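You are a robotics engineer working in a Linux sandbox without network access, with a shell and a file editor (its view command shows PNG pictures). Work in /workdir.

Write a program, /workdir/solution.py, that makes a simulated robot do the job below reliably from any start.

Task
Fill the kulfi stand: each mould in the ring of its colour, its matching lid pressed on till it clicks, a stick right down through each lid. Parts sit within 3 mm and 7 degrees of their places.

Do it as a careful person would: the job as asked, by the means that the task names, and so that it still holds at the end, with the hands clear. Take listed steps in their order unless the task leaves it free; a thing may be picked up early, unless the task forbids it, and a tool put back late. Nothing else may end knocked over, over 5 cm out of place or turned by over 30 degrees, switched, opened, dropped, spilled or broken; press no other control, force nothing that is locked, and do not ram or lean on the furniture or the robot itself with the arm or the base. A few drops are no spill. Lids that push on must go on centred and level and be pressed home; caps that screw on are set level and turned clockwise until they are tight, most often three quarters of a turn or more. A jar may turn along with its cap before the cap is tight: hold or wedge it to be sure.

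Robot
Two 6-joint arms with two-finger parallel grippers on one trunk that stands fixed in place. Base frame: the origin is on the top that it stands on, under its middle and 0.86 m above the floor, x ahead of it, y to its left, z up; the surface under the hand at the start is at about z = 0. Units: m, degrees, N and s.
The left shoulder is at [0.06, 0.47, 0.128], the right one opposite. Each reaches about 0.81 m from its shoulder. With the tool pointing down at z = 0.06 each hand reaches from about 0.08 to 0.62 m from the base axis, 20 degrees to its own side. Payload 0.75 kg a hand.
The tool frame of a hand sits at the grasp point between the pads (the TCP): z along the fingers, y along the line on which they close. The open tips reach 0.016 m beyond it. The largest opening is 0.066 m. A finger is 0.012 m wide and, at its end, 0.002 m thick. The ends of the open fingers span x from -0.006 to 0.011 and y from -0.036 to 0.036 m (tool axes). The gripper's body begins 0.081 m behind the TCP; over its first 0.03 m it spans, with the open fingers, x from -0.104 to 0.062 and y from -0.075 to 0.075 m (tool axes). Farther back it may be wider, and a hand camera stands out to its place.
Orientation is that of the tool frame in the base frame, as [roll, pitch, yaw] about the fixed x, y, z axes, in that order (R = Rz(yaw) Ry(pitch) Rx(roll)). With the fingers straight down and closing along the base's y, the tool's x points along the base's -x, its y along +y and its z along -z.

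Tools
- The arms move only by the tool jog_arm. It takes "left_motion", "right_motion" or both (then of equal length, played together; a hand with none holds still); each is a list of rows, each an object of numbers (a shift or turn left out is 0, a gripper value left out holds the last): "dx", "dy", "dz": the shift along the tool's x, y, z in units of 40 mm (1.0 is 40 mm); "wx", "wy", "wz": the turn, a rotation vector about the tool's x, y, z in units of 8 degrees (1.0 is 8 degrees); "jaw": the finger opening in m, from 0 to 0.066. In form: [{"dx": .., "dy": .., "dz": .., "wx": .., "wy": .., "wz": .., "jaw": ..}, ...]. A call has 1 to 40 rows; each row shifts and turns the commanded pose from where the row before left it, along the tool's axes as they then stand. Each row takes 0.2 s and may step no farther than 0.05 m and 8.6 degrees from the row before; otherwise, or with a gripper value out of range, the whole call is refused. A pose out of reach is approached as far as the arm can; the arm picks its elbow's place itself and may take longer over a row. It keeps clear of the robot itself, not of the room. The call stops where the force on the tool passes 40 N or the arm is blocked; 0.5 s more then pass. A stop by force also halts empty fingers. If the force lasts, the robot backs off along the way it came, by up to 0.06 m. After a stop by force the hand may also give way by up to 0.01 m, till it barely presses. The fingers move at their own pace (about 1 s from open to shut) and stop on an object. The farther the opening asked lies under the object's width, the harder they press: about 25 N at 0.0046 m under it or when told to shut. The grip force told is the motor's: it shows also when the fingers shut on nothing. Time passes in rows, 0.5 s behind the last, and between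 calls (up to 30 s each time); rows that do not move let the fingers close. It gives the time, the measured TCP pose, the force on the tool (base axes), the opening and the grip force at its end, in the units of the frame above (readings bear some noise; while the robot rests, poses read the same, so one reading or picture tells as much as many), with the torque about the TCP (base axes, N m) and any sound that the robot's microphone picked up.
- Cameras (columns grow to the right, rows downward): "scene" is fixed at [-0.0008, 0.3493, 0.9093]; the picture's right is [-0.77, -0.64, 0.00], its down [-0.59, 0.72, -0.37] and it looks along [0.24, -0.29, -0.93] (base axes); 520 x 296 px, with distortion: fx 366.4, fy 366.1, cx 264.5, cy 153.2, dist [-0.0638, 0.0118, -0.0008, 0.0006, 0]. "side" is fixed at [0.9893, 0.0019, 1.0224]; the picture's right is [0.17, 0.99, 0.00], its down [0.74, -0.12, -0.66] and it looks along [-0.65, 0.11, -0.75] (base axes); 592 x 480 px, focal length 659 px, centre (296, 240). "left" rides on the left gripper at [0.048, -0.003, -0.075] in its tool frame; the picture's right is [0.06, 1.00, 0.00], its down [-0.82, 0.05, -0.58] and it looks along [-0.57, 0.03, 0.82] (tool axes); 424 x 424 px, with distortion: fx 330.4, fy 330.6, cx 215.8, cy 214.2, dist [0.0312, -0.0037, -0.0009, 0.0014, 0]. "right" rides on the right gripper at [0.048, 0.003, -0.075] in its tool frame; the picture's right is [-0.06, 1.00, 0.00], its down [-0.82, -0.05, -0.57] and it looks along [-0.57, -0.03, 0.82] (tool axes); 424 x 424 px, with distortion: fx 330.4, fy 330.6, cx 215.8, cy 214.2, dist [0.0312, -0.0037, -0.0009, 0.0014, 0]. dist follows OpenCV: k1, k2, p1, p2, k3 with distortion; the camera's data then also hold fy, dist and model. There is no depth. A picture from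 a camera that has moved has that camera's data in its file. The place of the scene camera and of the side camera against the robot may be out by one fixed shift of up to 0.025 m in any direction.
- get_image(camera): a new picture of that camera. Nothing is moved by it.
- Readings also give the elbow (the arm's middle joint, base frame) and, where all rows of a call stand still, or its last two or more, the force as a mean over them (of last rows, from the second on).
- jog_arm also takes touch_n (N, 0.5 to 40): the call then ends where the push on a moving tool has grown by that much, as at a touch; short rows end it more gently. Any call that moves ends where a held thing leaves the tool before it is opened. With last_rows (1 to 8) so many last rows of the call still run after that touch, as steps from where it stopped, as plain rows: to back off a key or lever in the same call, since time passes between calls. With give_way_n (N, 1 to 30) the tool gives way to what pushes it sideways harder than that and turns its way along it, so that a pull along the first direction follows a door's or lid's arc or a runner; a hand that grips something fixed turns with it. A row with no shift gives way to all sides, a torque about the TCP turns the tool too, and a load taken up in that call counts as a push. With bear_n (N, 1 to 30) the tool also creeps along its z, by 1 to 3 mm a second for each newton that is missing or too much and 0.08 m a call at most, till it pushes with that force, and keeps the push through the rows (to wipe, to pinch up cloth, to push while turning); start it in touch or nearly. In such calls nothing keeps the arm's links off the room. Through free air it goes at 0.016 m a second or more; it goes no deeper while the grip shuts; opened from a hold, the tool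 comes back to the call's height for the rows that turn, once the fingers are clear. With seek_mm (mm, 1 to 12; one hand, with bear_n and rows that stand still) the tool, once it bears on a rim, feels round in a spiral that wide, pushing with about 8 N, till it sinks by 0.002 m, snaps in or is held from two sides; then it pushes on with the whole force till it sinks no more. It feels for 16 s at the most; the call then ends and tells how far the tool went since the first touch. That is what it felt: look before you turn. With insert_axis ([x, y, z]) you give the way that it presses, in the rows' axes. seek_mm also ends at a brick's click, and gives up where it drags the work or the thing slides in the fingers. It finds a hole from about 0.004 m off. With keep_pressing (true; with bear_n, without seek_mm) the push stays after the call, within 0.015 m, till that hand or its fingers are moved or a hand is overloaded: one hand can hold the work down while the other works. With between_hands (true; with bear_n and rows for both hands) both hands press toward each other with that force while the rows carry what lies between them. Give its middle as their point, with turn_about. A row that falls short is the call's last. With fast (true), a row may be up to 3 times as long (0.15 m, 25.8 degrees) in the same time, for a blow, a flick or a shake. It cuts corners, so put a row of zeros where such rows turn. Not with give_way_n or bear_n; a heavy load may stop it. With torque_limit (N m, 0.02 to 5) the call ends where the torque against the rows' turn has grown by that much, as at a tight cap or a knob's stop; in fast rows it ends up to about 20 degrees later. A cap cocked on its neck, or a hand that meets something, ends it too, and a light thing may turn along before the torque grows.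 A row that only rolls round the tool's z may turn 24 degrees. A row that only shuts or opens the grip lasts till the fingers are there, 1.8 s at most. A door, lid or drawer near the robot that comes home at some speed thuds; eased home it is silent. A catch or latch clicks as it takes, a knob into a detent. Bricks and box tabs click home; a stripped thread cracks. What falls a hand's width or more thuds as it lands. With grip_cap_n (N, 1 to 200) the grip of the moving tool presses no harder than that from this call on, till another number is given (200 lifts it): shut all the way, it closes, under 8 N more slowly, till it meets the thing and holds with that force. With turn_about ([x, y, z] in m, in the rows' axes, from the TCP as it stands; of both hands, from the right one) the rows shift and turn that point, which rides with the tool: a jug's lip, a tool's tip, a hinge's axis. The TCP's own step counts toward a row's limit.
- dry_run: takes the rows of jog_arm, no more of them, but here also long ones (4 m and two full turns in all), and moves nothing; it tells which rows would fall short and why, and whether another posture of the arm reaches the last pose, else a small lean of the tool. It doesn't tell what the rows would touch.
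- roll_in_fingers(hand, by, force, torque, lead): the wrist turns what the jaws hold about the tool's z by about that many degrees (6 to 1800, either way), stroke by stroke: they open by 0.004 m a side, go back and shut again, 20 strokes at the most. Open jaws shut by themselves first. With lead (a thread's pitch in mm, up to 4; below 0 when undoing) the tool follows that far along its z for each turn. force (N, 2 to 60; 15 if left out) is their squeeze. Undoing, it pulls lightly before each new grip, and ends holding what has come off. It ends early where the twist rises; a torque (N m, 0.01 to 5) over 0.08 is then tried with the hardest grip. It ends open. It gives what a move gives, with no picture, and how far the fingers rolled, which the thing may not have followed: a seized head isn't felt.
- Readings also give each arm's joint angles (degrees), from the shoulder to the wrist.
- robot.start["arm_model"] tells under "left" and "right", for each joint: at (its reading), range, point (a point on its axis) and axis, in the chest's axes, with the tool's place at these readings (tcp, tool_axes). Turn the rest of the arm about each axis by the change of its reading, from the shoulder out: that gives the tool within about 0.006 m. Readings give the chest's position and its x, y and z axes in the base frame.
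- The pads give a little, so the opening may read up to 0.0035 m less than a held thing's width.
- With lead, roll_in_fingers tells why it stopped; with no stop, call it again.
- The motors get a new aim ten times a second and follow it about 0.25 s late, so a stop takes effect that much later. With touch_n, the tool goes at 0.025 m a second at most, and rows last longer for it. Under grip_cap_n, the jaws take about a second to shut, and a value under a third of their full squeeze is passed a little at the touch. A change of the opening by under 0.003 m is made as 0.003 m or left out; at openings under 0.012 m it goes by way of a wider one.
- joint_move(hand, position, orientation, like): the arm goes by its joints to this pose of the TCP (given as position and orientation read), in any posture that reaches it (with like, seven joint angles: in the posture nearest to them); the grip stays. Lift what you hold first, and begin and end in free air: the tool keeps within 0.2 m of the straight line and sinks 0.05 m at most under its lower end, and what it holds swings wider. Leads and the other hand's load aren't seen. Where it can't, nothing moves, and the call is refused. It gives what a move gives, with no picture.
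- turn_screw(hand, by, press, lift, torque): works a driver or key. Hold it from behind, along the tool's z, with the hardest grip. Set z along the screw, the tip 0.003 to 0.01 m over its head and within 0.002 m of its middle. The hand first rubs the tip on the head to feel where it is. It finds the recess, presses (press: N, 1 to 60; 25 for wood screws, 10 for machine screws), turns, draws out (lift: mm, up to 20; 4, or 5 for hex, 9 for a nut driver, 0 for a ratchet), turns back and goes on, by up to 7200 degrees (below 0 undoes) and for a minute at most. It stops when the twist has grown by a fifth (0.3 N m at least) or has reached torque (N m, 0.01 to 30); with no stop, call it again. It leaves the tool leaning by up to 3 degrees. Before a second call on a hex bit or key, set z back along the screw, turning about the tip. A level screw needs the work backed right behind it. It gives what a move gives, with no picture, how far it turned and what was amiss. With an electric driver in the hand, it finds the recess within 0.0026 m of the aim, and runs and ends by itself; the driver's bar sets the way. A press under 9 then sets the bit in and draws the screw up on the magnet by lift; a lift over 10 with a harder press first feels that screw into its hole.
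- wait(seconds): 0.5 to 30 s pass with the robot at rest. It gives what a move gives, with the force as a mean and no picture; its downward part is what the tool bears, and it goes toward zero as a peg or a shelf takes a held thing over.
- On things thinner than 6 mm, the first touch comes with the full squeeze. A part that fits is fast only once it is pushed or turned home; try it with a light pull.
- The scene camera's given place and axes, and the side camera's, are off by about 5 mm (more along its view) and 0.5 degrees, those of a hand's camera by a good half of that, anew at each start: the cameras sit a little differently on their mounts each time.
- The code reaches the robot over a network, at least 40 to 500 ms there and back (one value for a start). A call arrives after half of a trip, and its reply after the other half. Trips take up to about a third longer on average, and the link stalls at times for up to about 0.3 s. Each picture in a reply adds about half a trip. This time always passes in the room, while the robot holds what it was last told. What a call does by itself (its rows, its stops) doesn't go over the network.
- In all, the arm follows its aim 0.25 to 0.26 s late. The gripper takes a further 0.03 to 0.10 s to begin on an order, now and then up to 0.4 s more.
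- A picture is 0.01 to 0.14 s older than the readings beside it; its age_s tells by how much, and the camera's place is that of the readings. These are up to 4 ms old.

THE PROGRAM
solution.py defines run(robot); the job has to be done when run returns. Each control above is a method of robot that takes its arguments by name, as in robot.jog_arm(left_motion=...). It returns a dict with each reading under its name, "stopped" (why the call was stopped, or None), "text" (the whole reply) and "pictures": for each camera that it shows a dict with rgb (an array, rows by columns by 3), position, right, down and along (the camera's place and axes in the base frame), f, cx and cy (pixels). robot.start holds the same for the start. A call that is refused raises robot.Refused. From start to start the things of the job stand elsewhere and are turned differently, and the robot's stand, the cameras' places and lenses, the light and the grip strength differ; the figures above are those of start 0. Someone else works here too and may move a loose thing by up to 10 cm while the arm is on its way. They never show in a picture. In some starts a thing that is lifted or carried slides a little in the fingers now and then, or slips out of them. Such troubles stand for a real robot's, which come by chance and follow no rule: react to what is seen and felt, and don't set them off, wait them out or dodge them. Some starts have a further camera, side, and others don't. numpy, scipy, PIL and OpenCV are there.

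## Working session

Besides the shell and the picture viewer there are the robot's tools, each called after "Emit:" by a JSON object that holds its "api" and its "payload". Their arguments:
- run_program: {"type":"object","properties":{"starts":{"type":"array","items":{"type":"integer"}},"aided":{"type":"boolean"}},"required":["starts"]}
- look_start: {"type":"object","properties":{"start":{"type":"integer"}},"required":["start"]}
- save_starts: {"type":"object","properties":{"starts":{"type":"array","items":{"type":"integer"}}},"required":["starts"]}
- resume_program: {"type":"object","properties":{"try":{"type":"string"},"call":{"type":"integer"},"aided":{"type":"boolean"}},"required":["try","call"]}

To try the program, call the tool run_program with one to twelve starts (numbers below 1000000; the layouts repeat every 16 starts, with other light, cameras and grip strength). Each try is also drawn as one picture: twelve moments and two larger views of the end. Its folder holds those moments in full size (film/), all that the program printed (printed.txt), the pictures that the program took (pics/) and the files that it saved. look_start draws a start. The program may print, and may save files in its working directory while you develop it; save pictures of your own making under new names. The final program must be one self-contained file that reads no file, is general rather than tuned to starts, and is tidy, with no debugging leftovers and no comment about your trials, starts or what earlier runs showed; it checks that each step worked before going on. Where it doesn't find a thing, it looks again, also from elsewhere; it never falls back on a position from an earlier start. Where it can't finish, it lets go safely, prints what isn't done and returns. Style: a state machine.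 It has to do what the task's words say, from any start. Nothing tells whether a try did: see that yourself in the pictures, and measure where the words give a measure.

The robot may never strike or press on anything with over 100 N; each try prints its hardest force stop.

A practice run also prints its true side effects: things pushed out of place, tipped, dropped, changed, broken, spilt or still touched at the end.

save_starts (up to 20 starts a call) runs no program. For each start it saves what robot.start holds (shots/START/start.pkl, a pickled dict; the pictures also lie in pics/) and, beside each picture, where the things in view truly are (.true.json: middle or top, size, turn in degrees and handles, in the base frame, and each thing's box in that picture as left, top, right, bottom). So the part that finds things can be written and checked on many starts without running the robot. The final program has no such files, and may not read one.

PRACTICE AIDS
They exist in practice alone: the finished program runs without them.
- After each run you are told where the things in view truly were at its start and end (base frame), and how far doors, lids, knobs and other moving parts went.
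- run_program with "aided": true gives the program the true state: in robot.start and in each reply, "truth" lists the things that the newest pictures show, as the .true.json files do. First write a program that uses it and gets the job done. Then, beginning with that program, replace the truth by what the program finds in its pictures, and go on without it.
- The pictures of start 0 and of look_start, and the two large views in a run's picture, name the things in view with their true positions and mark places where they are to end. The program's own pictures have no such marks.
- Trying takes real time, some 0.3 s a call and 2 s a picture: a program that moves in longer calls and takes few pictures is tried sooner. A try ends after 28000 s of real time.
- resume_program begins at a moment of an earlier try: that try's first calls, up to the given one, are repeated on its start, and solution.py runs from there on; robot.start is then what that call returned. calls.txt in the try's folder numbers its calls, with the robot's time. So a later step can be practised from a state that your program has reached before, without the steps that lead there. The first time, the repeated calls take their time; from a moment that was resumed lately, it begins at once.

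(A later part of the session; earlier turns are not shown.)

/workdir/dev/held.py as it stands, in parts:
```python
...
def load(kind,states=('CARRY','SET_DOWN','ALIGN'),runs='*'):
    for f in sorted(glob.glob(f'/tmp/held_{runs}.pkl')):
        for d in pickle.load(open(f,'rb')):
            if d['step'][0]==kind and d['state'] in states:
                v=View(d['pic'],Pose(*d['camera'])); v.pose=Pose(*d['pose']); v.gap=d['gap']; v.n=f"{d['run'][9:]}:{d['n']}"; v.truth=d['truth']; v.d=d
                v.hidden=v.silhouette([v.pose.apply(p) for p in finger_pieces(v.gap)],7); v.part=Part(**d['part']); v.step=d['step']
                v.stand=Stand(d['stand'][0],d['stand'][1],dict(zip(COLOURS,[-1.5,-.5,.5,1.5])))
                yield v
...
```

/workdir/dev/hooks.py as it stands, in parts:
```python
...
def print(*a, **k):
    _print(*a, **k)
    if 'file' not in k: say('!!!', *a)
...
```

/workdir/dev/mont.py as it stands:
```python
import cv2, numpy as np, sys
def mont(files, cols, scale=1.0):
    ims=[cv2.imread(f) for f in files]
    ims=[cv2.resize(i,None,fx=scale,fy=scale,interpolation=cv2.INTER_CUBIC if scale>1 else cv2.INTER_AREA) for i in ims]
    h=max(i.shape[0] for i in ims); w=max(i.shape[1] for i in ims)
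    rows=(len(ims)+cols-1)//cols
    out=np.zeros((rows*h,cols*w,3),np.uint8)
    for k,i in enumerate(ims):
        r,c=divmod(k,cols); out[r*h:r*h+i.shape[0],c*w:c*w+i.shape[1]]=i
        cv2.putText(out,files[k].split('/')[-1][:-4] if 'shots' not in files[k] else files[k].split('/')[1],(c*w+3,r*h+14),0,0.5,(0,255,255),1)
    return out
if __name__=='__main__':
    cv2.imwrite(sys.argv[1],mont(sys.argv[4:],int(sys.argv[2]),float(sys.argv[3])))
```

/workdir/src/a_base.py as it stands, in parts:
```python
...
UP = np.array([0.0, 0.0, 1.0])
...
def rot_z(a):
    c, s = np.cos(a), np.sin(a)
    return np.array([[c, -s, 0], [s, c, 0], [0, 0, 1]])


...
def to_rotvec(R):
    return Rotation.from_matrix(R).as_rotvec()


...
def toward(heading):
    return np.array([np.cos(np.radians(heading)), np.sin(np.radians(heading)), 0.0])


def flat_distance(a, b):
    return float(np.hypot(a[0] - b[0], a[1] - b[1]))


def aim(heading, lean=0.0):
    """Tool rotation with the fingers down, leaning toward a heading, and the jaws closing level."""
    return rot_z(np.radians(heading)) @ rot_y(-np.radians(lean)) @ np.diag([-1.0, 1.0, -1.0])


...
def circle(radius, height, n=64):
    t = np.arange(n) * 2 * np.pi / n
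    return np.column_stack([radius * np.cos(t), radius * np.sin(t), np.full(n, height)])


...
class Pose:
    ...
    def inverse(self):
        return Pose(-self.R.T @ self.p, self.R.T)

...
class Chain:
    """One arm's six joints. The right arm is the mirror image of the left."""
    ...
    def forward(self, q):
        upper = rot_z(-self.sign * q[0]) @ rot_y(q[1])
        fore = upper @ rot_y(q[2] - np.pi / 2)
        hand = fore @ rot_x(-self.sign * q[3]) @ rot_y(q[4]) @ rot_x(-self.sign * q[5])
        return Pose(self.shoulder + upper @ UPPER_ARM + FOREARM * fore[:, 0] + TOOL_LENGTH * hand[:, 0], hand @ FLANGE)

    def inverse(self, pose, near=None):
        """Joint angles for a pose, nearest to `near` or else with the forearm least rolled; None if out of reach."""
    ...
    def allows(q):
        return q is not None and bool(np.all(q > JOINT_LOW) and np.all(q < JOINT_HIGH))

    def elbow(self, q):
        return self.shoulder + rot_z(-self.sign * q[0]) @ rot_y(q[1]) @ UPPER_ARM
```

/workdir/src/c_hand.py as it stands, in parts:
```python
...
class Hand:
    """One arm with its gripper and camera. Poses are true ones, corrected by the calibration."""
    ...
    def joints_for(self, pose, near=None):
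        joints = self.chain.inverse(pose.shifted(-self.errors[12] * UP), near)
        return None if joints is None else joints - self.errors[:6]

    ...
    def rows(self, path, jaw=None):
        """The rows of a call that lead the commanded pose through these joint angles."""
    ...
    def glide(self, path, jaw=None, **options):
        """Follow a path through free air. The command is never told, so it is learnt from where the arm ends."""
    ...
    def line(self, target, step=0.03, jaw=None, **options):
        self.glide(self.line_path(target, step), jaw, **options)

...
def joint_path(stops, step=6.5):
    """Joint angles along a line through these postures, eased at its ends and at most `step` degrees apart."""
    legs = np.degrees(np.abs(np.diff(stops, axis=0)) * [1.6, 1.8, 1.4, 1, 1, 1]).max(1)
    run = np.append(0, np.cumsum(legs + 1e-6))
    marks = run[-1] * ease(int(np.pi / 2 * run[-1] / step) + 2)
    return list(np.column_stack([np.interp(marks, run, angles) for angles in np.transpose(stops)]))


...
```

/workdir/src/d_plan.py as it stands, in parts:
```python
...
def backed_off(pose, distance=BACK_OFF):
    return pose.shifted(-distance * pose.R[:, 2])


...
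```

```bash
cd /workdir && python3 dev/mont.py /tmp/m.png 4 0.45 runs/018_start26/a3{10,12,14,16,18,20,22,24,26}_survey.jpg runs/018_start24/a114_enter.jpg runs/018_start25/a083_carry.jpg runs/018_start25/a085_enter.jpg; awk '$1>=72 && $1<=112' runs/018_start25/log.txt | cut -c1-200 | grep -v "  mv" | head -40
```

```text
 73  186     still True [84.  96.1  0.5]
 75  190     lowered: miss [ 0.2 -0.3 -0.2] F [-0.1  0.3  2.7]
 76  193 CARRY ('mould', 'green') 1
 79  198     held green mould mid [319.9 216.9 113.4] ax [-3.7  5.9 56.9] lean 7.1 slid [-2.2  1.1  3.6] seen 0.36 q 0.94 n9 | err [ 2.9 -4.3 -1.6] tilt 7/1
 79  198 CARRY ('mould', 'green') 1
 81  201     held green mould mid [315.3 225.8 120.9] ax [ 3.7 -8.1 56.6] lean -1.9 slid [-0.8  1.2  1. ] seen 0.30 q 1.00 n3 | err [0.4 0.6 0.9] tilt 9/8
 81  201 CARRY ('mould', 'green') 1
 83  204     held green mould mid [317.3 219.4 117.1] ax [-0.4  2.6 57.2] lean 0.7 slid [-1.   1.2  1.5] seen 0.33 q 1.00 n3 | err [ 0.2 -0.8  0.1] tilt 3/2
 83  204 ENTER ('mould', 'green') 1
 85  206     held green mould mid [317.6 218.3 101.4] ax [-1.6  3.2 57.2] lean 4.2 slid [-1.6  1.2  2.7] seen 0.33 q 0.92 n27 | err [ 1.6 -2.8 -0.6] tilt 4/1
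 88  213     settled: miss [-0.8 -0.   1.2]
 89  216     lowered: miss [ 1.3 -2.5  5. ] F [ 1.5 -2.2  9. ]
 89  216 !!! enter: the green mould does not go in
 89  216 RECOVER ('mould', 'green') 1
 89  216 CARRY ('mould', 'green') 1
 92  218     held green mould mid [316.5 220.  126.7] ax [-0.1  0.  57.3] lean 4.4 slid [-2.   0.7 -6.3] seen 0.28 q 0.82 n27 | err [ 2.5 -3.1 -1.3] tilt 0/10
 92  218 ENTER ('mould', 'green') 1
 94  222     held green mould mid [316.3 219.8  99.6] ax [-1.3  2.7 57.2] lean 7.6 slid [-2.5  0.9 -5.3] seen 0.28 q 0.80 n27 | err [ 4.4 -5.3 -2.4] tilt 3/11
 95  225     settled: miss [ 0.  -0.3 -1.1]
 96  228     lowered: miss [ 1.9 -2.   3.2] F [ 4.  -3.2 11.6]
 97  228     still True [62.8 92.2 82.7]
 97  228 SET_DOWN ('mould', 'green') 1
 98  231     lowered: miss [ 1.6 -2.1  2.7] F [ 4.  -2.6 10.2]
101  236 CHECK ('mould', 'green') 1
103  239     fit green mould mid [317.  221.2  55. ] ax [ 0.   0.  57.3] moved [0. 0. 0.] seen 0.50 q 0.00 | err [-101.8  -16.3    9. ] tilt 0/180
103  239 SURVEY ('mould', 'green') 1[ WARN:0@0.019] global loadsave.cpp:275 findDecoder imread_('runs/018_start26/a310_survey.jpg'): can't open/read file: check file path/integrity
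[ WARN:0@0.022] global loadsave.cpp:275 findDecoder imread_('runs/018_start26/a312_survey.jpg'): can't open/read file: check file path/integrity
[ WARN:0@0.022] global loadsave.cpp:275 findDecoder imread_('runs/018_start26/a314_survey.jpg'): can't open/read file: check file path/integrity
[ WARN:0@0.022] global loadsave.cpp:275 findDecoder imread_('runs/018_start26/a316_survey.jpg'): can't open/read file: check file path/integrity
Traceback (most recent call last):
  File "/workdir/dev/mont.py", line 13, in <module>
    cv2.imwrite(sys.argv[1],mont(sys.argv[4:],int(sys.argv[2]),float(sys.argv[3])))
                            ~~~~^^^^^^^^^^^^^^^^^^^^^^^^^^^^^^^^^^^^^^^^^^^^^^^^^^
  File "/workdir/dev/mont.py", line 4, in mont
    ims=[cv2.resize(i,None,fx=scale,fy=scale,interpolation=cv2.INTER_CUBIC if scale>1 else cv2.INTER_AREA) for i in ims]
         ~~~~~~~~~~^^^^^^^^^^^^^^^^^^^^^^^^^^^^^^^^^^^^^^^^^^^^^^^^^^^^^^^^^^^^^^^^^^^^^^^^^^^^^^^^^^^^^^^
cv2.error: OpenCV(4.12.0) /io/opencv/modules/imgproc/src/resize.cpp:4208: error: (-215:Assertion failed) !ssize.empty() in function 'resize'
```

View /tmp/m.png

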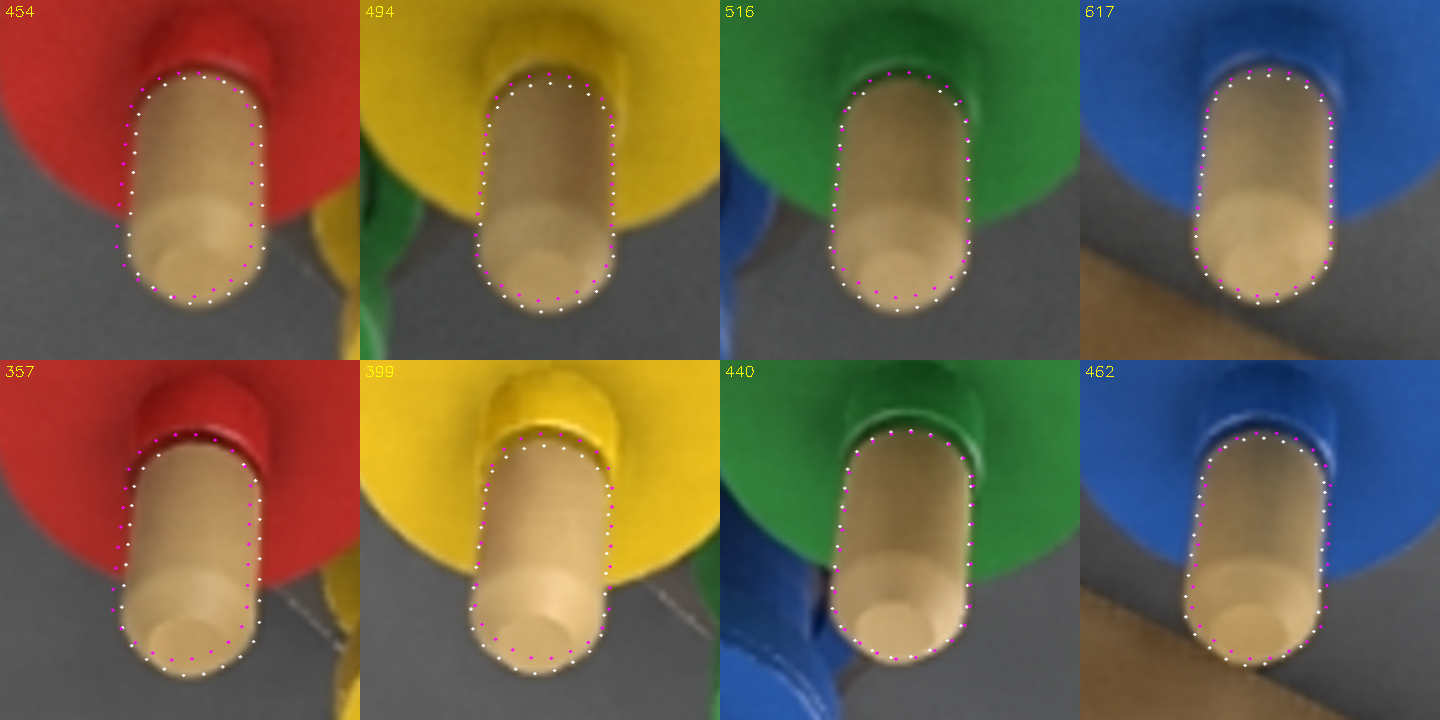

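```bash
cd /workdir && python3 dev/mont.py /tmp/m.png 4 0.42 $(ls runs/018_start26/*survey.jpg | sed -n 19,27p) runs/018_start24/a114_enter.jpg runs/018_start25/a079_carry.jpg runs/018_start25/a083_carry.jpg runs/018_start25/a085_enter.jpg runs/018_start25/a092_carry.jpg runs/018_start25/a094_enter.jpg runs/018_start25/a103_check.jpg
```

```text
(no output)
```

View /tmp/m.png

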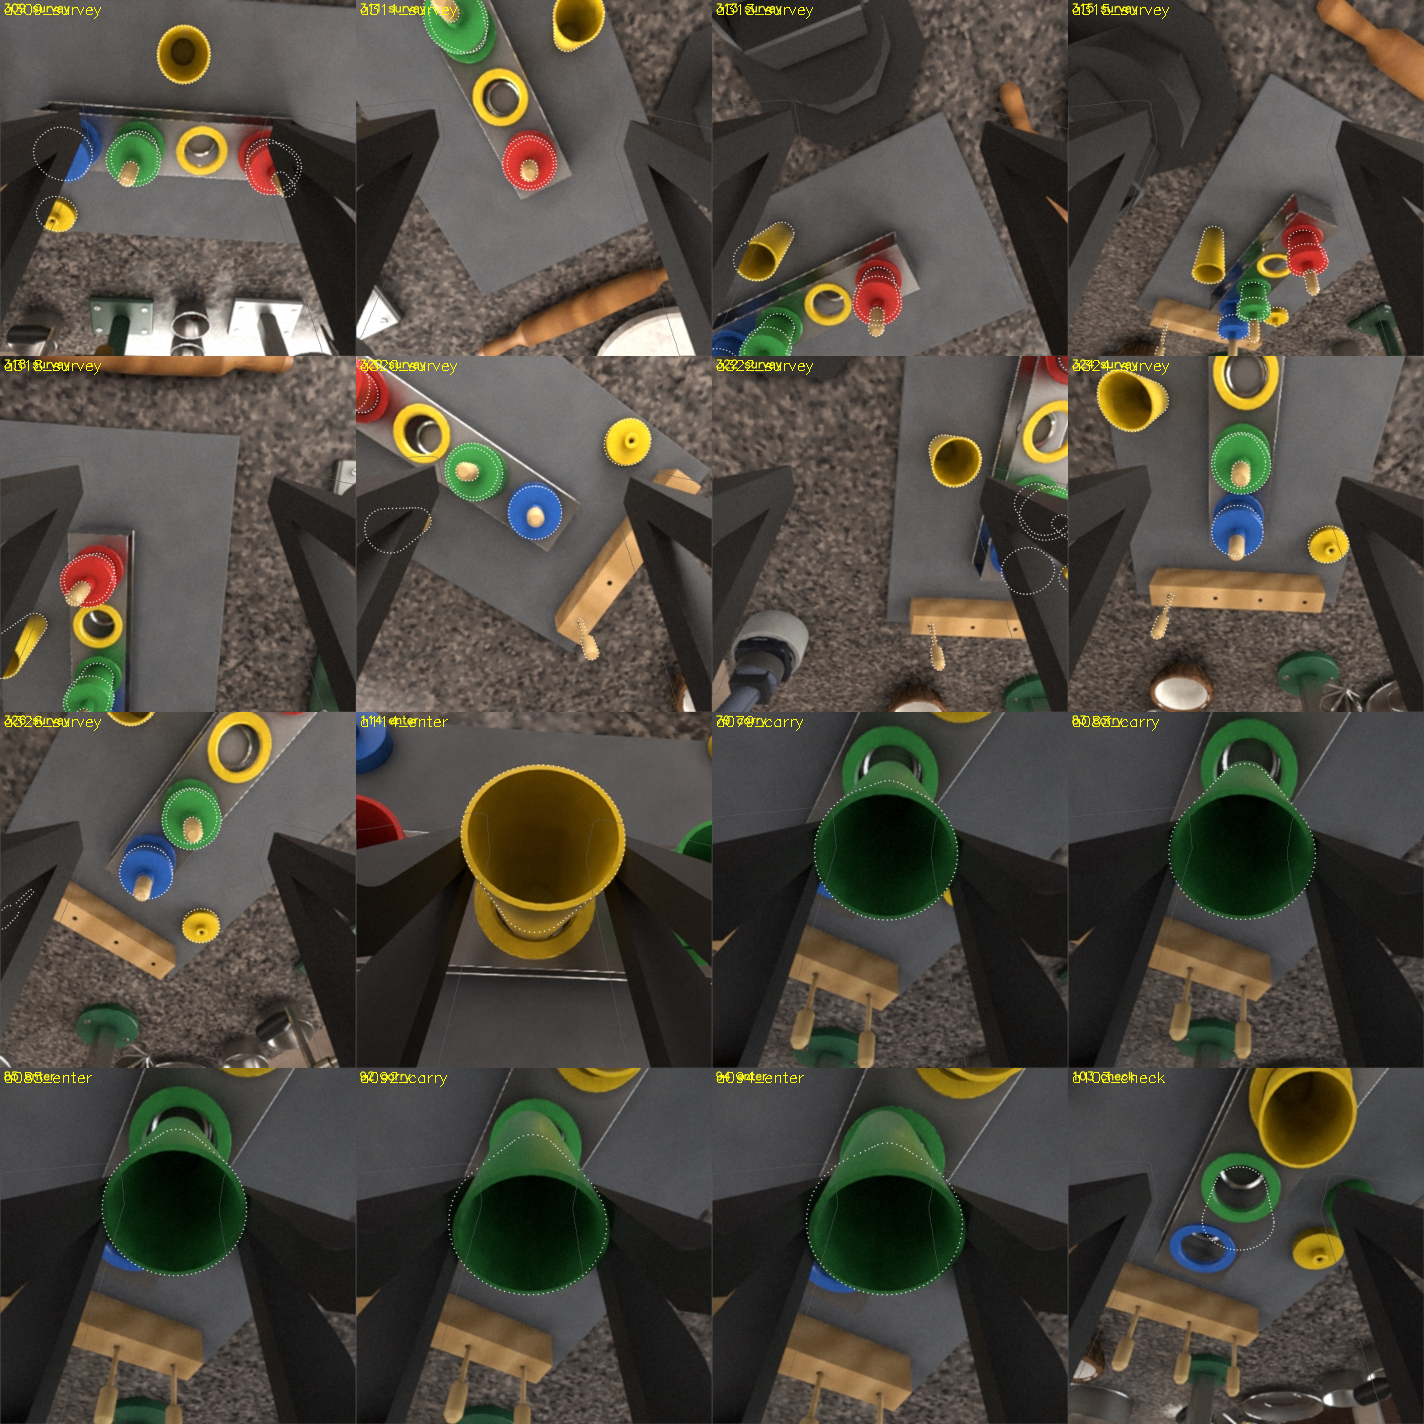

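```bash
cd /workdir && awk '($1>=176 && $1<=200)||($1>=214 && $1<=228)||($1>=354 && $1<=372)' runs/018_start19/log.txt | grep -E "held|lowered|!!!|settled|heard|CARRY|fit" | cut -c1-190; echo; awk '($1>=296 && $1<=314)' runs/018_start25/log.txt | grep -E "held|lowered|!!!|settled|heard|CARRY|fit" | cut -c1-190; cat > dev/forces.py <<'E'
import sys,re,glob,collections
D=collections.defaultdict(list)
for pat in sys.argv[1:]:
  for f in glob.glob(f'/workdir/runs/{pat}*/log.txt'):
    st=None
    for l in open(f):
        m=re.match(r" *\d+ +\d+ ([A-Z_]+) \('(\w+)'",l)
        if m: st=(m[1],m[2])
        m=re.search(r"lowered: miss \[(.*)\] F \[(.*)\]",l)
        if m: D[st].append((float(m[2].split()[2]),float(m[1].split()[2])))
for k,v in sorted(D.items()):
    v.sort(); print(k,len(v),'median %.1f'%v[len(v)//2][0],' top F/dz:',' '.join('%.0f/%.0f'%x for x in v[-14:]))
E
python3 dev/forces.py 017 018
```

```text
177  307     lowered: miss [ 0.6 -1.   1.8] F [-1.4 -0.2  9.9]
178  309 CARRY ('lid', 'green') 1
181  316     held green lid mid [302.7 157.5 128.7] ax [-0.1 -0.  57.3] lean -0.3 slid [-0.2  0.9 -0. ] seen 0.44 q 0.79 n27 | err [0.8 0.3 0.7] tilt 0/1
183  319     held green lid mid [302.5 157.  113.2] ax [-1.  -0.  57.3] lean 0.4 slid [-0.1  0.8  0.1] seen 0.40 q 0.76 n27 | err [0.6 0.8 0.2] tilt 1/1
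186  324     settled: miss [ 0.2 -0.6  1.2]
187  326     lowered: miss [ 0.2 -0.3  7.5] F [-0.9  1.6 -0.5]
187  326 !!! set_down: the green lid does not go down
187  326 CARRY ('lid', 'green') 1
190  328     held green lid mid [302.8 156.8 133.6] ax [ 2.3 -1.5 57.2] lean -2.5 slid [-0.3  0.9  0.1] seen 0.45 q 0.87 n27 | err [0.9 0.6 0.6] tilt 3/3
192  331     held green lid mid [304.4 156.4 116.1] ax [-0.2 -0.2 57.3] lean -2.5 slid [-0.3  0.9  0.1] seen 0.42 q 0.82 n27 | err [0.5 0.3 0.1] tilt 0/0
193  335     settled: miss [ 0.4 -0.4  1.9]
194  336     lowered: miss [0.9 0.9 1.8] F [-0.1 -1.   2.2]
199  342     fit green lid mid [304.9 156.1  95.5] ax [ 0.7 -0.2 57.3] moved [-2.1 -0.1  0.7] seen 0.67 q 0.95 | err [ 2.  -1.1 -0.5] tilt 1/0
215  370     lowered: miss [ 0.  -0.9  2. ] F [-3.3  1.1  1.3]
216  372 CARRY ('lid', 'blue') 1
220  386     held blue lid mid [303.9  87.5 128.9] ax [-4.   5.1 56.9] lean 26.1 slid [0.3 0.8 0.4] seen 0.38 q 0.80 n27 | err [ 0.9  1.3 -1.1] tilt 6/1
222  390     held blue lid mid [301.4  87.  114.6] ax [ 3.2 -5.3 57. ] lean 20.2 slid [-0.3  0.8 -1. ] seen 0.55 q 0.94 n3 | err [0.3 0.8 0.6] tilt 6/6
222  390 !!! enter: the blue lid has turned in the fingers
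222  390 CARRY ('lid', 'blue') 1
224  391     held blue lid mid [301.   87.4 128.9] ax [ 0.3 -0.6 57.3] lean 19.8 slid [-0.4  0.7 -1. ] seen 0.49 q 0.88 n27 | err [0.9 0.3 0.9] tilt 1/0
226  394     held blue lid mid [300.   88.9 113.8] ax [-0.1  0.2 57.3] lean 20.1 slid [-0.3  0.8 -1. ] seen 0.52 q 0.90 n27 | err [-0.1  0.7  0.8] tilt 0/1
227  398     settled: miss [ 0.3  0.4 -0.3]
228  400     lowered: miss [-0.1  0.9  1.3] F [ 0.1 -1.1  6. ]
355  618     held stick mid [299.7  88.  170.2] ax [-0.  -0.7 57.3] lean 0.2 slid [0.4 0.6 0.7] seen 0.50 q 0.88 n27 | err [ 1.6 -0.2 -1.8] tilt 1/0
360  624     settled: miss [-1.   0.6 -0.8]
361  626     lowered: miss [0.7 0.6 2.2] F [ 3.9 -5.6  1.9]
362  626     held stick mid [303.6  85.2 144.6] ax [-3.4  4.9 57. ] lean 6.3 slid [1.4 0.6 1.1] seen 0.33 q 0.89 n27 | err [ 3.5 -3.  -2.4] tilt 6/0
362  626 !!! enter: the stick has been pushed aside
362  626 CARRY ('stick', 'blue') 1
365  630     held stick mid [298.4  88.8 185.6] ax [ 4.6 -4.1 57. ] lean 0.1 slid [ 0.1  0.5 -0. ] seen 0.51 q 0.85 n27 | err [ 1.2 -0.5 -1.4] tilt 6/6
365  630 CARRY ('stick', 'blue') 1
367  633     held stick mid [300.3  87.7 184.4] ax [-0.2  0.5 57.3] lean 0.6 slid [0.5 0.7 0.6] seen 0.53 q 0.96 n3 | err [ 1.2 -0.5 -1.6] tilt 1/0
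367  633     fit blue lid mid [300.9  87.6  95.2] ax [ 0.6  0.1 57.3] moved [-0.1  0.   0. ] seen 0.51 q 1.00 | err [0.8 0.4 0.2] tilt 1/0
369  634     held stick mid [300.6  87.7 169.5] ax [ 0.2 -0.6 57.3] lean 0.1 slid [0.3 0.5 0.8] seen 0.50 q 0.91 n27 | err [ 1.5 -0.5 -1.5] tilt 1/0
370  636     settled: miss [-0.   0.7 -1.1]
371  639     lowered: miss [0.5 0.3 0.5] F [ 0.9 -0.8  1.7]
372  639     held stick mid [301.4  87.9 143.3] ax [ 0.3 -0.4 57.3] lean -0.2 slid [0.3 0.6 0.8] seen 0.38 q 0.92 n27 | err [ 1.3 -0.3 -1.7] tilt 0/0

298  766     held blue lid mid [316.5 153.6 131.1] ax [-1.1 -0.  57.3] lean 31.1 slid [ 1.4  1.1 -1.6] seen 0.48 q 0.98 n3 | err [0.7 0.5 2.1] tilt 1/0
300  769     held blue lid mid [316.4 151.6 113.8] ax [-0.6  0.3 57.3] lean 31.6 slid [ 1.5  1.1 -1.7] seen 0.48 q 0.99 n3 | err [1.4 0.5 2.8] tilt 1/1
303  774     settled: miss [ 0.2 -0.5  1. ]
304  776     lowered: miss [ 0.2  1.8 10.8] F [-3.5  3.3 -1. ]
304  776 !!! set_down: the blue lid does not go down
304  776 CARRY ('lid', 'blue') 1
307  783     held blue lid mid [313.9 150.9 132.9] ax [ 4.9  3.4 57. ] lean 37.0 slid [ 1.   1.2 -1.7] seen 0.46 q 0.99 n3 | err [-2.  -0.3  1.9] tilt 6/6
309  786     held blue lid mid [315.1 152.6 115.8] ax [ 0.2  0.3 57.3] lean 37.0 slid [ 1.   1.2 -1.7] seen 0.46 q 0.99 n3 | err [-1.8 -0.6  1.8] tilt 0/1
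('ENTER', 'mould') 76 median 1.7  top F/dz: 2/-1 2/-1 2/-0 2/-0 2/0 2/0 2/0 2/0 3/0 3/0 3/-0 7/3 9/5 12/3
('ENTER', 'stick') 58 median 1.8  top F/dz: 2/1 2/0 2/0 2/-0 2/0 2/0 2/1 2/-0 2/0 3/-0 3/1 3/0 3/0 3/0
('SET_DOWN', 'lid') 56 median 6.3  top F/dz: 8/2 8/2 8/2 8/2 8/2 9/2 9/2 9/2 9/2 9/1 10/2 10/1 10/2 11/2
('SET_DOWN', 'mould') 67 median 2.1  top F/dz: 3/0 3/1 3/1 3/1 4/1 4/2 4/1 4/1 4/2 4/1 4/-1 4/-0 10/4 10/3
('SET_DOWN', 'stick') 55 median 4.5  top F/dz: 7/3 7/2 7/1 7/2 8/4 8/2 9/1 9/3 9/0 9/1 9/3 10/4 11/3 14/5
('TAKE', 'lid') 54 median 2.2  top F/dz: 3/0 3/0 3/1 3/-1 4/-1 4/1 4/1 5/-0 5/0 6/-1 6/0 7/2 7/-0 10/2
('TAKE', 'mould') 67 median 1.9  top F/dz: 2/1 2/-0 2/-0 2/-1 2/0 2/1 2/1 3/0 3/-0 3/1 3/1 3/-0 3/-1 8/-0
('TAKE', 'stick') 56 median 1.5  top F/dz: 2/1 2/-0 2/-0 2/-1 2/0 2/-0 2/0 2/0 2/-2 2/-1 2/-1 2/1 2/-1 3/0
```

```bash
cd /workdir && cat src/a_base.py src/b_vision.py src/c_hand.py src/d_plan.py > solution.py && cat >> solution.py <<'E'

import pickle
def run(robot):
    H=Hand(robot,'left'); out=[]; rng=np.random.default_rng(0); sh=H.chain.shoulder*[1,1,0]
    H.glide(joint_path([H.joints,H.joints_for(Pose(np.array([0.3,0.4,0.2]),aim(0)))]))
    n=0
    while n<420:
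        az=rng.uniform(-95,25); z=rng.uniform(0.015,0.16); R=aim(rng.uniform(-180,180),rng.uniform(-60,60))
        ps=[Pose(sh+r*toward(az)+z*UP,R) for r in np.arange(0.22,0.085,-0.004)]
        qs=[H.joints_for(p) for p in ps]
        if not all(Chain.allows(q) and abs(q[4])>0.3 and abs(q[3])<1.3 for q in qs[:26]) or max(np.abs(np.diff(qs[:26],axis=0)).max(1))>0.2: continue
        last=H.chain.forward(H.aimed); rows=[]
        lead=[H.chain.forward(H.joints+(qs[0]-H.joints)*k/5) for k in range(1,6)]
        for p in lead+ps[1:]:
            s=last.inverse()@p; last=p
            rows.append(dict(zip(("dx","dy","dz","wx","wy","wz"),np.append(s.p/0.04,np.degrees(to_rotvec(s.R))/8).tolist())))
        try: r=robot.dry_run(left_motion=rows)
        except robot.Refused as e: r={'refused':str(e)}
        out.append((az,z,R,[p.p for p in lead+ps[1:]],{k:v for k,v in r.items() if k not in('text','pictures')})); n+=1
    pickle.dump(out,open('dry.pkl','wb'))
E
python3 -c "import ast;ast.parse(open('/workdir/solution.py').read())"
```

```text
(no output)
```

Emit:
{"api": "run_program", "payload": {"starts": [26], "aided": true}}

```text
start 26: the program ran to its end; ended at 66 s after 421 calls; force stops 0; side effects: none; picture: runs/019_start26/film.png
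truly, at the start (base frame, m): red kulfi mould middle [0.184, 0.225, 0.046], turned 84.0 degrees; kulfi stick middle [0.236, 0.076, 0.062], turned -90.0 degrees; yellow kulfi mould middle [0.193, 0.44, 0.046], turned -180.0 degrees; kulfi stick middle [0.296, 0.076, 0.062], turned -90.0 degrees; green kulfi mould middle [0.223, 0.13, 0.046], turned -90.0 degrees; kulfi stick middle [0.356, 0.076, 0.062], turned -90.0 degrees; blue kulfi mould middle [0.187, 0.323, 0.046], turned -67.0 degrees; kulfi stick middle [0.416, 0.075, 0.062], turned -90.0 degrees; red mould lid middle [0.355, 0.515, 0.02], turned -90.0 degrees; yellow mould lid middle [0.441, 0.147, 0.02], turned 65.0 degrees; green mould lid middle [0.265, 0.515, 0.02], turned -90.0 degrees; blue mould lid middle [0.437, 0.469, 0.02], turned 36.0 degrees; spice box lid middle [0.3, -0.43, 0.072], turned -90.0 degrees; round spice box middle [0.3, -0.43, 0.028], turned -90.0 degrees; kulfi stand middle [0.32, 0.3, 0.032], turned -90.0 degrees; grey parts board middle [0.325, 0.3, 0.024], turned -90.0 degrees
truly, at the end (base frame, m): red kulfi mould middle [0.184, 0.225, 0.046], turned 84.0 degrees; kulfi stick middle [0.236, 0.076, 0.062], turned -90.0 degrees; yellow kulfi mould middle [0.193, 0.44, 0.046], turned -180.0 degrees; kulfi stick middle [0.296, 0.076, 0.062], turned -90.0 degrees; green kulfi mould middle [0.223, 0.13, 0.046], turned -90.0 degrees; kulfi stick middle [0.356, 0.076, 0.062], turned -90.0 degrees; blue kulfi mould middle [0.187, 0.323, 0.046], turned -67.0 degrees; kulfi stick middle [0.416, 0.075, 0.062], turned -90.0 degrees; red mould lid middle [0.355, 0.515, 0.02], turned -90.0 degrees; yellow mould lid middle [0.441, 0.147, 0.02], turned 65.0 degrees; green mould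 lid middle [0.265, 0.515, 0.02], turned -90.0 degrees; blue mould lid middle [0.437, 0.469, 0.02], turned 36.0 degrees; spice box lid middle [0.3, -0.43, 0.072], turned -90.0 degrees; kulfi stand middle [0.32, 0.3, 0.032], turned -90.0 degrees; round spice box middle [0.3, -0.43, 0.028], turned -90.0 degrees; grey parts board middle [0.325, 0.3, 0.024], turned -90.0 degrees
```

```bash
cd /workdir/dev && cat > t_dry.py <<'E'
from exp import *
import re, collections
D=pickle.load(open('/workdir/runs/019_start26/dry.pkl','rb')); C=Chain('left'); why=collections.Counter(); B=[]
for az,z,R,ps,r in D:
    t=r.get('left hand would fall short')
    if not t: why[str(list(r))[:40]]+=1; continue
    m=re.search(r"\(row (\d+): ([^;]*); short by ([\d.]+) m and ([\d.]+)",t)
    k=int(m[1]); why[m[2], k>5]+=1
    if k>6: B.append((m[2],Pose(ps[k-1]+float(m[3])*toward(az)*0+0.002*toward(az),R),float(m[3]),az))
print(why); print(D[0][4]); pickle.dump([(w,p.p,p.R,s,az) for w,p,s,az in B],open('/tmp/B.pkl','wb'))
for w,p,s,az in B[:25]:
    q=C.inverse(p); print(w[-14:],'az %.0f r %.0f z %.0f'%(az,flat_distance(p.p,C.shoulder)*1e3,p.p[2]*1e3),(rot_z(-np.radians(az))@p.R[:,2]),s,np.degrees(q).round(), 'model %.0f'%(1e3*np.linalg.norm(backed_off(p,0.06).p-C.shoulder+0.078*UP)))
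E
python3 t_dry.py
```

```text
Counter({("the arm would meet the robot's body", True): 344, "['stopped', 'every row is in reach', 'tr": 68, ("the arm would meet the robot's body", False): 7, ("the arm can't take that pose from this posture", True): 1})
{'stopped': None, 'left hand would fall short': "row 35, 36, 37, 38 (row 35: the arm would meet the robot's body; short by 0.005 m and 0.0 degrees; no clear posture reaches the last pose from here; it does with the tool turned by [-10.0, -8.0, -7.0] degrees about the base axes)", 'truth': [{'name': 'red kulfi mould', 'centre': [0.184, 0.225, 0.046], 'size': [0.044, 0.043, 0.075], 'yaw': 84.0, 'tilt': 0, 'foot_top_z': [0.008, 0.083]}, {'name': 'kulfi stick', 'centre': [0.236, 0.076, 0.062], 'size': [0.014, 0.014, 0.108], 'yaw': -90.0, 'tilt': 1, 'foot_top_z': [0.008, 0.116]}, {'name': 'yellow kulfi mould', 'centre': [0.193, 0.44, 0.046], 'size': [0.044, 0.043, 0.075], 'yaw': -180.0, 'tilt': 0, 'foot_top_z': [0.008, 0.083]}, {'name': 'kulfi stick', 'centre': [0.296, 0.076, 0.062], 'size': [0.014, 0.014, 0.108], 'yaw': -90.0, 'tilt': 1, 'foot_top_z': [0.008, 0.116]}, {'name': 'green kulfi mould', 'centre': [0.223, 0.13, 0.046], 'size': [0.044, 0.043, 0.075], 'yaw': -90.0, 'tilt': 0, 'foot_top_z': [0.008, 0.083]}, {'name': 'kulfi stick', 'centre': [0.356, 0.076, 0.062], 'size': [0.014, 0.014, 0.108], 'yaw': -90.0, 'tilt': 1, 'foot_top_z': [0.008, 0.116]}, {'name': 'blue kulfi mould', 'centre': [0.187, 0.323, 0.046], 'size': [0.044, 0.043, 0.075], 'yaw': -67.0, 'tilt': 0, 'foot_top_z': [0.008, 0.083]}, {'name': 'kulfi stick', 'centre': [0.416, 0.075, 0.062], 'size': [0.014, 0.014, 0.108], 'yaw': -90.0, 'tilt': 1, 'foot_top_z': [0.008, 0.116]}, {'name': 'red mould lid', 'centre': [0.355, 0.515, 0.02], 'size': [0.051, 0.051, 0.023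], 'yaw': -90.0, 'tilt': 0, 'foot_top_z': [0.008, 0.031]}, {'name': 'yellow mould lid', 'centre': [0.441, 0.147, 0.02], 'size': [0.051, 0.051, 0.023], 'yaw': 65.0, 'tilt': 0, 'foot_top_z': [0.008, 0.031]}, {'name': 'green mould lid', 'centre': [0.265, 0.515, 0.02], 'size': [0.051, 0.051, 0.023], 'yaw': -90.0, 'tilt': 0, 'foot_top_z': [0.008, 0.031]}, {'name': 'blue mould lid', 'centre': [0.437, 0.469, 0.02], 'size': [0.051, 0.051, 0.023], 'yaw': 36.0, 'tilt': 0, 'foot_top_z': [0.008, 0.031]}, {'name': 'spice box lid', 'centre': [0.3, -0.43, 0.072], 'size': [0.208, 0.208, 0.034], 'yaw': -90.0, 'tilt': 0, 'foot_top_z': [0.055, 0.089], 'handles': [[0.3, -0.43, 0.082]]}, {'name': 'kulfi stand', 'centre': [0.32, 0.3, 0.032], 'size': [0.284, 0.068, 0.047], 'yaw': -90.0, 'tilt': 0, 'foot_top_z': [0.008, 0.055]}, {'name': 'round spice box', 'centre': [0.3, -0.43, 0.028], 'size': [0.2, 0.196, 0.055], 'yaw': -90.0, 'tilt': 0, 'foot_top_z': [0.0, 0.055]}, {'name': 'grey parts board', 'centre': [0.325, 0.3, 0.024], 'size': [0.52, 0.3, 0.048], 'yaw': -90.0, 'tilt': 0, 'foot_top_z': [0.0, 0.048]}]}
e robot's body az 3 r 102 z 147 [ 0.38  0.27 -0.89] 0.005 [ 61. -63. 152. -27.  95.  98.] model 171
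e robot's body az -30 r 166 z 151 [ 0.69 -0.51 -0.5 ] 0.006 [-45. -43. 160.  53.  93.  56.] model 183
e robot's body az 8 r 166 z 20 [-0.16 -0.61 -0.78] 0.006 [-39.   2. 145.  28.  66.  24.] model 180
e robot's body az 9 r 150 z 94 [-0.03  0.16 -0.99] 0.003 [  3. -34. 147.  -9.  70. -66.] model 183
e robot's body az -92 r 138 z 33 [-0.27  0.14 -0.95] 0.004 [100. -15. 149.  -6.  63. 165.] model 160
e robot's body az -13 r 102 z 109 [-0.04 -0.23 -0.97] 0.007 [-10. -45. 150.  11.  82.  56.] model 158
e robot's body az -79 r 98 z 120 [-0.01 -0.39 -0.92] 0.007 [ 41. -43. 149.  17.  89.  48.] model 161
e robot's body az -26 r 158 z 62 [-0.16 -0.29 -0.94] 0.004 [ 10. -19. 146.  14.  68.  36.] model 182
e robot's body az -85 r 150 z 136 [ 0.51  0.07 -0.85] 0.004 [ 102.  -66.  156.  -15.   63. -151.] model 182
e robot's body az 10 r 154 z 23 [-0.24  0.63 -0.74] 0.004 [ 22.   3. 144. -26.  70. -20.] model 173
e robot's body az -46 r 170 z 44 [-0.03 -0.16 -0.99] 0.006 [  36.  -22.  150.   11.   55. -118.] model 180
e robot's body az -59 r 154 z 112 [ 0.52 -0.6  -0.6 ] 0.003 [  -9.  -32.  159.   46.   86. -135.] model 161
e robot's body az -51 r 158 z 30 [-0.1   0.77 -0.63] 0.005 [ 92.   6. 145. -32.  74. 161.] model 172
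e robot's body az -4 r 134 z 87 [ 0.55  0.14 -0.83] 0.005 [ 53. -69. 167. -33.  69.  71.] model 134
e robot's body az -45 r 94 z 122 [-0.41  0.67 -0.62] 0.005 [ 83. -14. 143. -17. 100. 163.] model 166
e robot's body az -81 r 98 z 121 [-0.48 -0.68 -0.56] 0.006 [  46.   -9.  141.   17.  102. -165.] model 169
e robot's body az -93 r 94 z 140 [-0.05 -0.82 -0.58] 0.004 [  36.  -21.  146.   24.  104. -156.] model 165
e robot's body az -63 r 170 z 93 [ 0.58  0.53 -0.62] 0.007 [126. -32. 163. -51.  75. 131.] model 160
e robot's body az -90 r 154 z 121 [ 0.55 -0.63 -0.55] 0.006 [ 19. -31. 159.  47.  89.  43.] model 164
e robot's body az -9 r 170 z 17 [-0.01  0.03 -1.  ] 0.004 [ 10. -19. 154.  -2.  45. 105.] model 173
e robot's body az 16 r 198 z 25 [ 0.22 -0.76 -0.62] 0.007 [-61.   6. 149.  49.  66.  24.] model 191
e robot's body az -54 r 146 z 77 [-0.1  -0.09 -0.99] 0.004 [  48.  -30.  148.    5.   68. -146.] model 175
e robot's body az -80 r 158 z 57 [-0.04  0.11 -0.99] 0.004 [ 87. -27. 151.  -7.  59. 122.] model 174
e robot's body az 2 r 146 z 96 [-0.04  0.18 -0.98] 0.004 [ 11. -34. 147. -10.  72. -62.] model 182
e robot's body az 3 r 126 z 106 [ 0.26 -0.08 -0.96] 0.005 [-16. -57. 155.   8.  69. 147.] model 159
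```

```bash
cd /workdir/dev && cat > t_dry2.py <<'E'
from exp import *
B=pickle.load(open('/tmp/B.pkl','rb')); C=Chain('left')
B=[b for b in B if 'body' in b[0]]
P=np.array([b[1] for b in B]); R=np.array([b[2] for b in B]); Q=np.array([C.inverse(Pose(p,r)) for p,r in zip(P,R)])
keep=Q[:,2]<np.radians(158); P,R,Q=P[keep],R[keep],Q[keep]; print(len(P))
# tool pose in the frame of the first link
S=np.array([rot_z(q[0]) for q in Q]); Pl=np.einsum('nij,nj->ni',S,P-C.shoulder); Rl=S@R
def d(x,n):
    out=[]
    for a in x.reshape(n,7):
        out.append(np.linalg.norm(Pl+Rl@a[:3]-a[3:6]*[1,0,1],axis=1)-a[6])
    return np.array(out)
rng=np.random.default_rng(0)
for n in (1,2,3):
    best=None
    for t in range(25):
        x0=np.concatenate([[0,0,-rng.uniform(0,.15),0,0,rng.uniform(-.1,.1),.15] for _ in range(n)])
        r=least_squares(lambda x:np.append(d(x,n).min(0),0.01*(x-x0)),x0,loss='soft_l1',f_scale=.002)
        if best is None or r.cost<best.cost: best=r
    e=d(best.x,n); print(n,'resid pct',np.percentile(e.min(0),[1,10,50,90,99])*1000,np.bincount(e.argmin(0))); print((best.x.reshape(n,7)*1000).round())
E
python3 t_dry2.py
```

```text
293
1 resid pct [-22.29 -12.52  -0.18  12.97  21.2 ] [293]
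[[   3.   -1.  -54.  -19.    0. -121.  206.]]
2 resid pct [-21.17 -11.62   0.1    9.26  16.51] [224  69]
[[   3.   -1.  -63.  -25.   -0. -133.  221.]
 [   8.    6.   72.  199.   -0.  207.  318.]]
3 resid pct [-26.61 -10.54  -0.14  10.5   17.95] [ 44 209  40]
[[   3.   -4. -117. -129.    0. -197.  361.]
 [   6.   -1.  -50.   42.   -0.  -82.  135.]
 [  -5.    0.   -4.  -77.    0.  -74.  182.]]
```

```bash
cd /workdir/dev && cat > t_dry2.py <<'E'
from exp import *
B=pickle.load(open('/tmp/B.pkl','rb')); C=Chain('left')
B=[b for b in B if 'body' in b[0]]
P=np.array([b[1] for b in B]); R=np.array([b[2] for b in B]); Q=np.array([C.inverse(Pose(p,r)) for p,r in zip(P,R)])
S=np.array([rot_z(q[0]) for q in Q]); Pl=np.einsum('nij,nj->ni',S,P-C.shoulder); Rl=S@R
Q=np.degrees(Q)
# boundary in the joint space: elbow against wrist pitch (in the arm's plane)
pitch=np.degrees(np.arctan2(Rl[:,0,2],-Rl[:,2,2]))
im=np.full((900,1400,3),255,np.uint8)
for p,r,q in zip(Pl,Rl,Q):
    f=lambda v:(int(300+v[0]*2500),int(560-v[2]*2500)); a=abs(r[1,2])
    col=(int(255*a/.87),0,int(255-255*a/.87))
    cv2.line(im,f(p),f(p-0.03*r[:,2]),col,1,cv2.LINE_AA); cv2.circle(im,f(p),2,col,-1)
    cv2.circle(im,(int(900+(q[2]-135)*12),int(880-(q[4]-30)*8)),3,(0,int(np.clip(-q[1]*3+30,0,255)),int(np.clip(abs(q[3])*4,0,255))),-1)
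cv2.circle(im,(300,560),5,(0,0,0),-1)
for e in (140,150,160,170): cv2.putText(im,str(e),(900+(e-135)*12,895),0,.5,(0,0,0))
for e in (40,60,80,100,120): cv2.putText(im,str(e),(860,880-(e-30)*8),0,.5,(0,0,0))
cv2.imwrite('/tmp/m.png',im)
print(np.percentile(Q[:,2],[0,1,5,25,50,75,100]))
E
python3 t_dry2.py
```

```text
[130.09 132.05 136.68 145.09 149.84 154.81 170.07]
```

View /tmp/m.png

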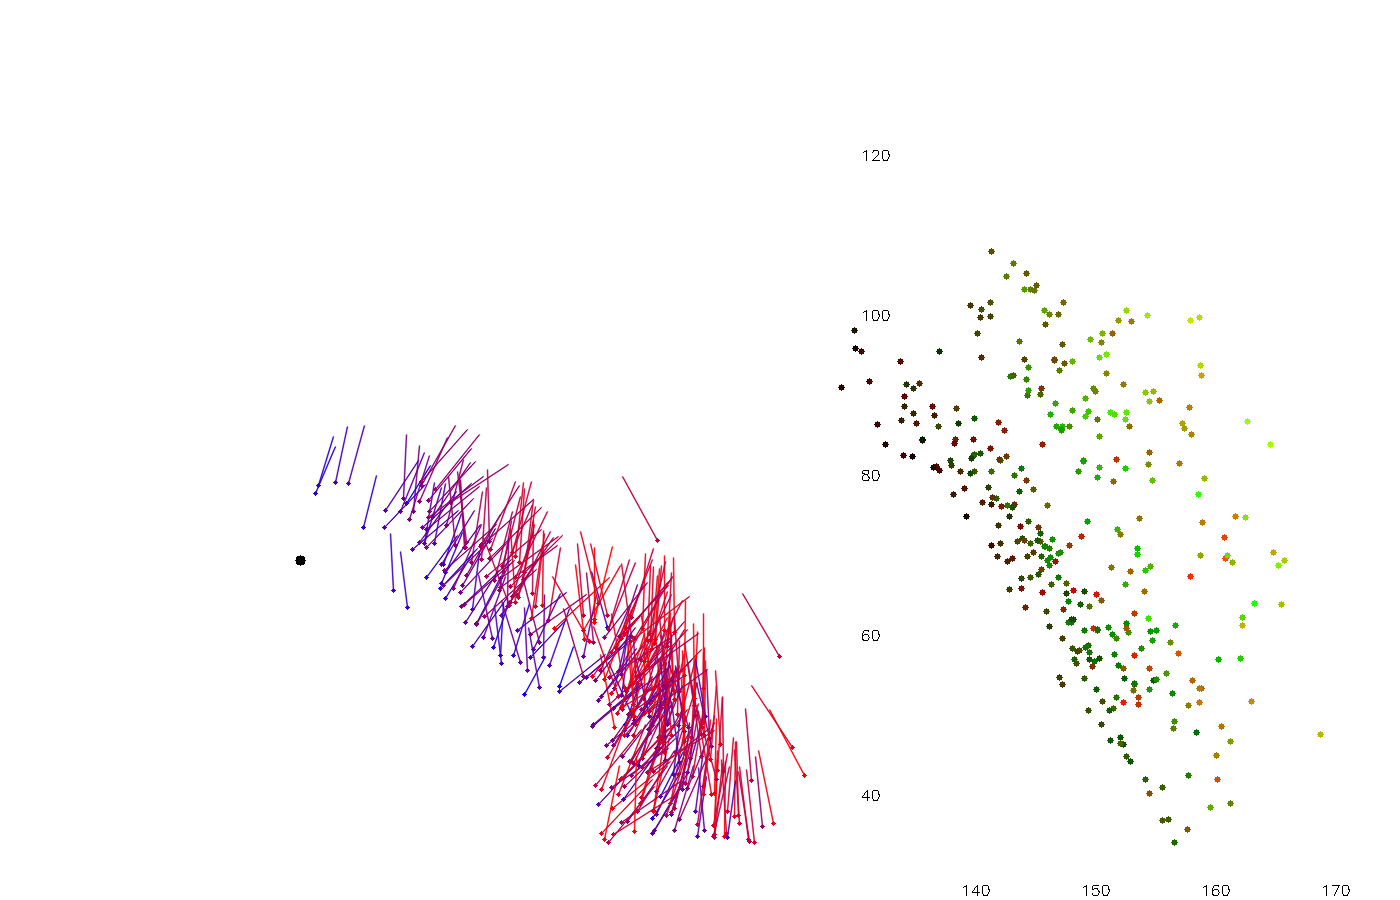

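```bash
cd /workdir/dev && cat > t_dry2.py <<'E'
from exp import *
B=pickle.load(open('/tmp/B.pkl','rb')); C=Chain('left')
B=[b for b in B if 'body' in b[0]]
P=np.array([b[1] for b in B]); R=np.array([b[2] for b in B]); Q=np.array([C.inverse(Pose(p,r)) for p,r in zip(P,R)]); AZ=np.array([b[4] for b in B])
r=np.hypot(*(P-C.shoulder)[:,:2].T); Z=R[:,:,2]
im=np.full((700,1400,3),255,np.uint8)
for p,z,a,rr,RR in zip(P,Z,AZ,r,R):
    out=z@toward(a); col=(int(np.clip((a+95)*2.1,0,255)),0,int(np.clip(255-(a+95)*2.1,0,255)))
    f=lambda u,v:(int(u*3000-100),int(650-v*3000))
    cv2.line(im,f(rr,p[2]),f(rr-0.015*out,p[2]-0.015*z[2]),col,1,cv2.LINE_AA); cv2.circle(im,f(rr,p[2]),2,col,-1)
    if p[2]<0.075:
        g=lambda v:(int(850+(v[0]-.06)*2300),int(200-(v[1]-.47)*2300))
        cv2.line(im,g(p),g(p-0.02*z),(0,int(p[2]*3000),0),1,cv2.LINE_AA); cv2.circle(im,g(p),2,(0,0,255),-1)
cv2.circle(im,(850,200),5,(0,0,0),-1)
cv2.imwrite('/tmp/m.png',im)
def seg(a,b,c,d,n=12):
    t=np.linspace(0,1,n)[:,None,None]; X=a+t*(b-a); u=d-c; s=np.clip(((X-c)*u).sum(-1)/(u*u).sum(-1),0,1)[...,None]
    return np.linalg.norm(X-c-s*u,axis=-1).min(0)
E_=np.array([C.elbow(q) for q in Q]); sh=C.shoulder+0*P
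def d(x):
    a=P+R@[x[7],0,x[0]]; b=P+R@[x[7],0,x[1]]
    base=np.array([C.shoulder[0]+x[2],C.shoulder[1],0])+0*P
    return np.array([seg(a,b,base+[0,0,-.1],base+[0,0,x[3]])-x[4], seg(P+Z*x[6],P-0.1*Z,sh,E_)-x[5]])
rng=np.random.default_rng(0); best=None
for t in range(30):
    x0=np.array([-.02,-.1,0,.03,.17,.1,0,0])+rng.normal(size=8)*[.02,.02,.01,.03,.01,.01,.01,0]
    s=least_squares(lambda x:np.append(d(x).min(0),0.003*(x-x0)),x0,loss='soft_l1',f_scale=.002)
    if best is None or s.cost<best.cost: best=s
e=d(best.x); print(best.x*1000,np.percentile(e.min(0),[1,10,50,90,99])*1000,np.bincount(e.argmin(0)))
E
python3 t_dry2.py
```

```text
[-50.05 -96.39   2.93  10.07 185.06 114.18 -60.14  -0.48] [-31.72 -15.28   0.14  11.72  20.37] [289  54]
```

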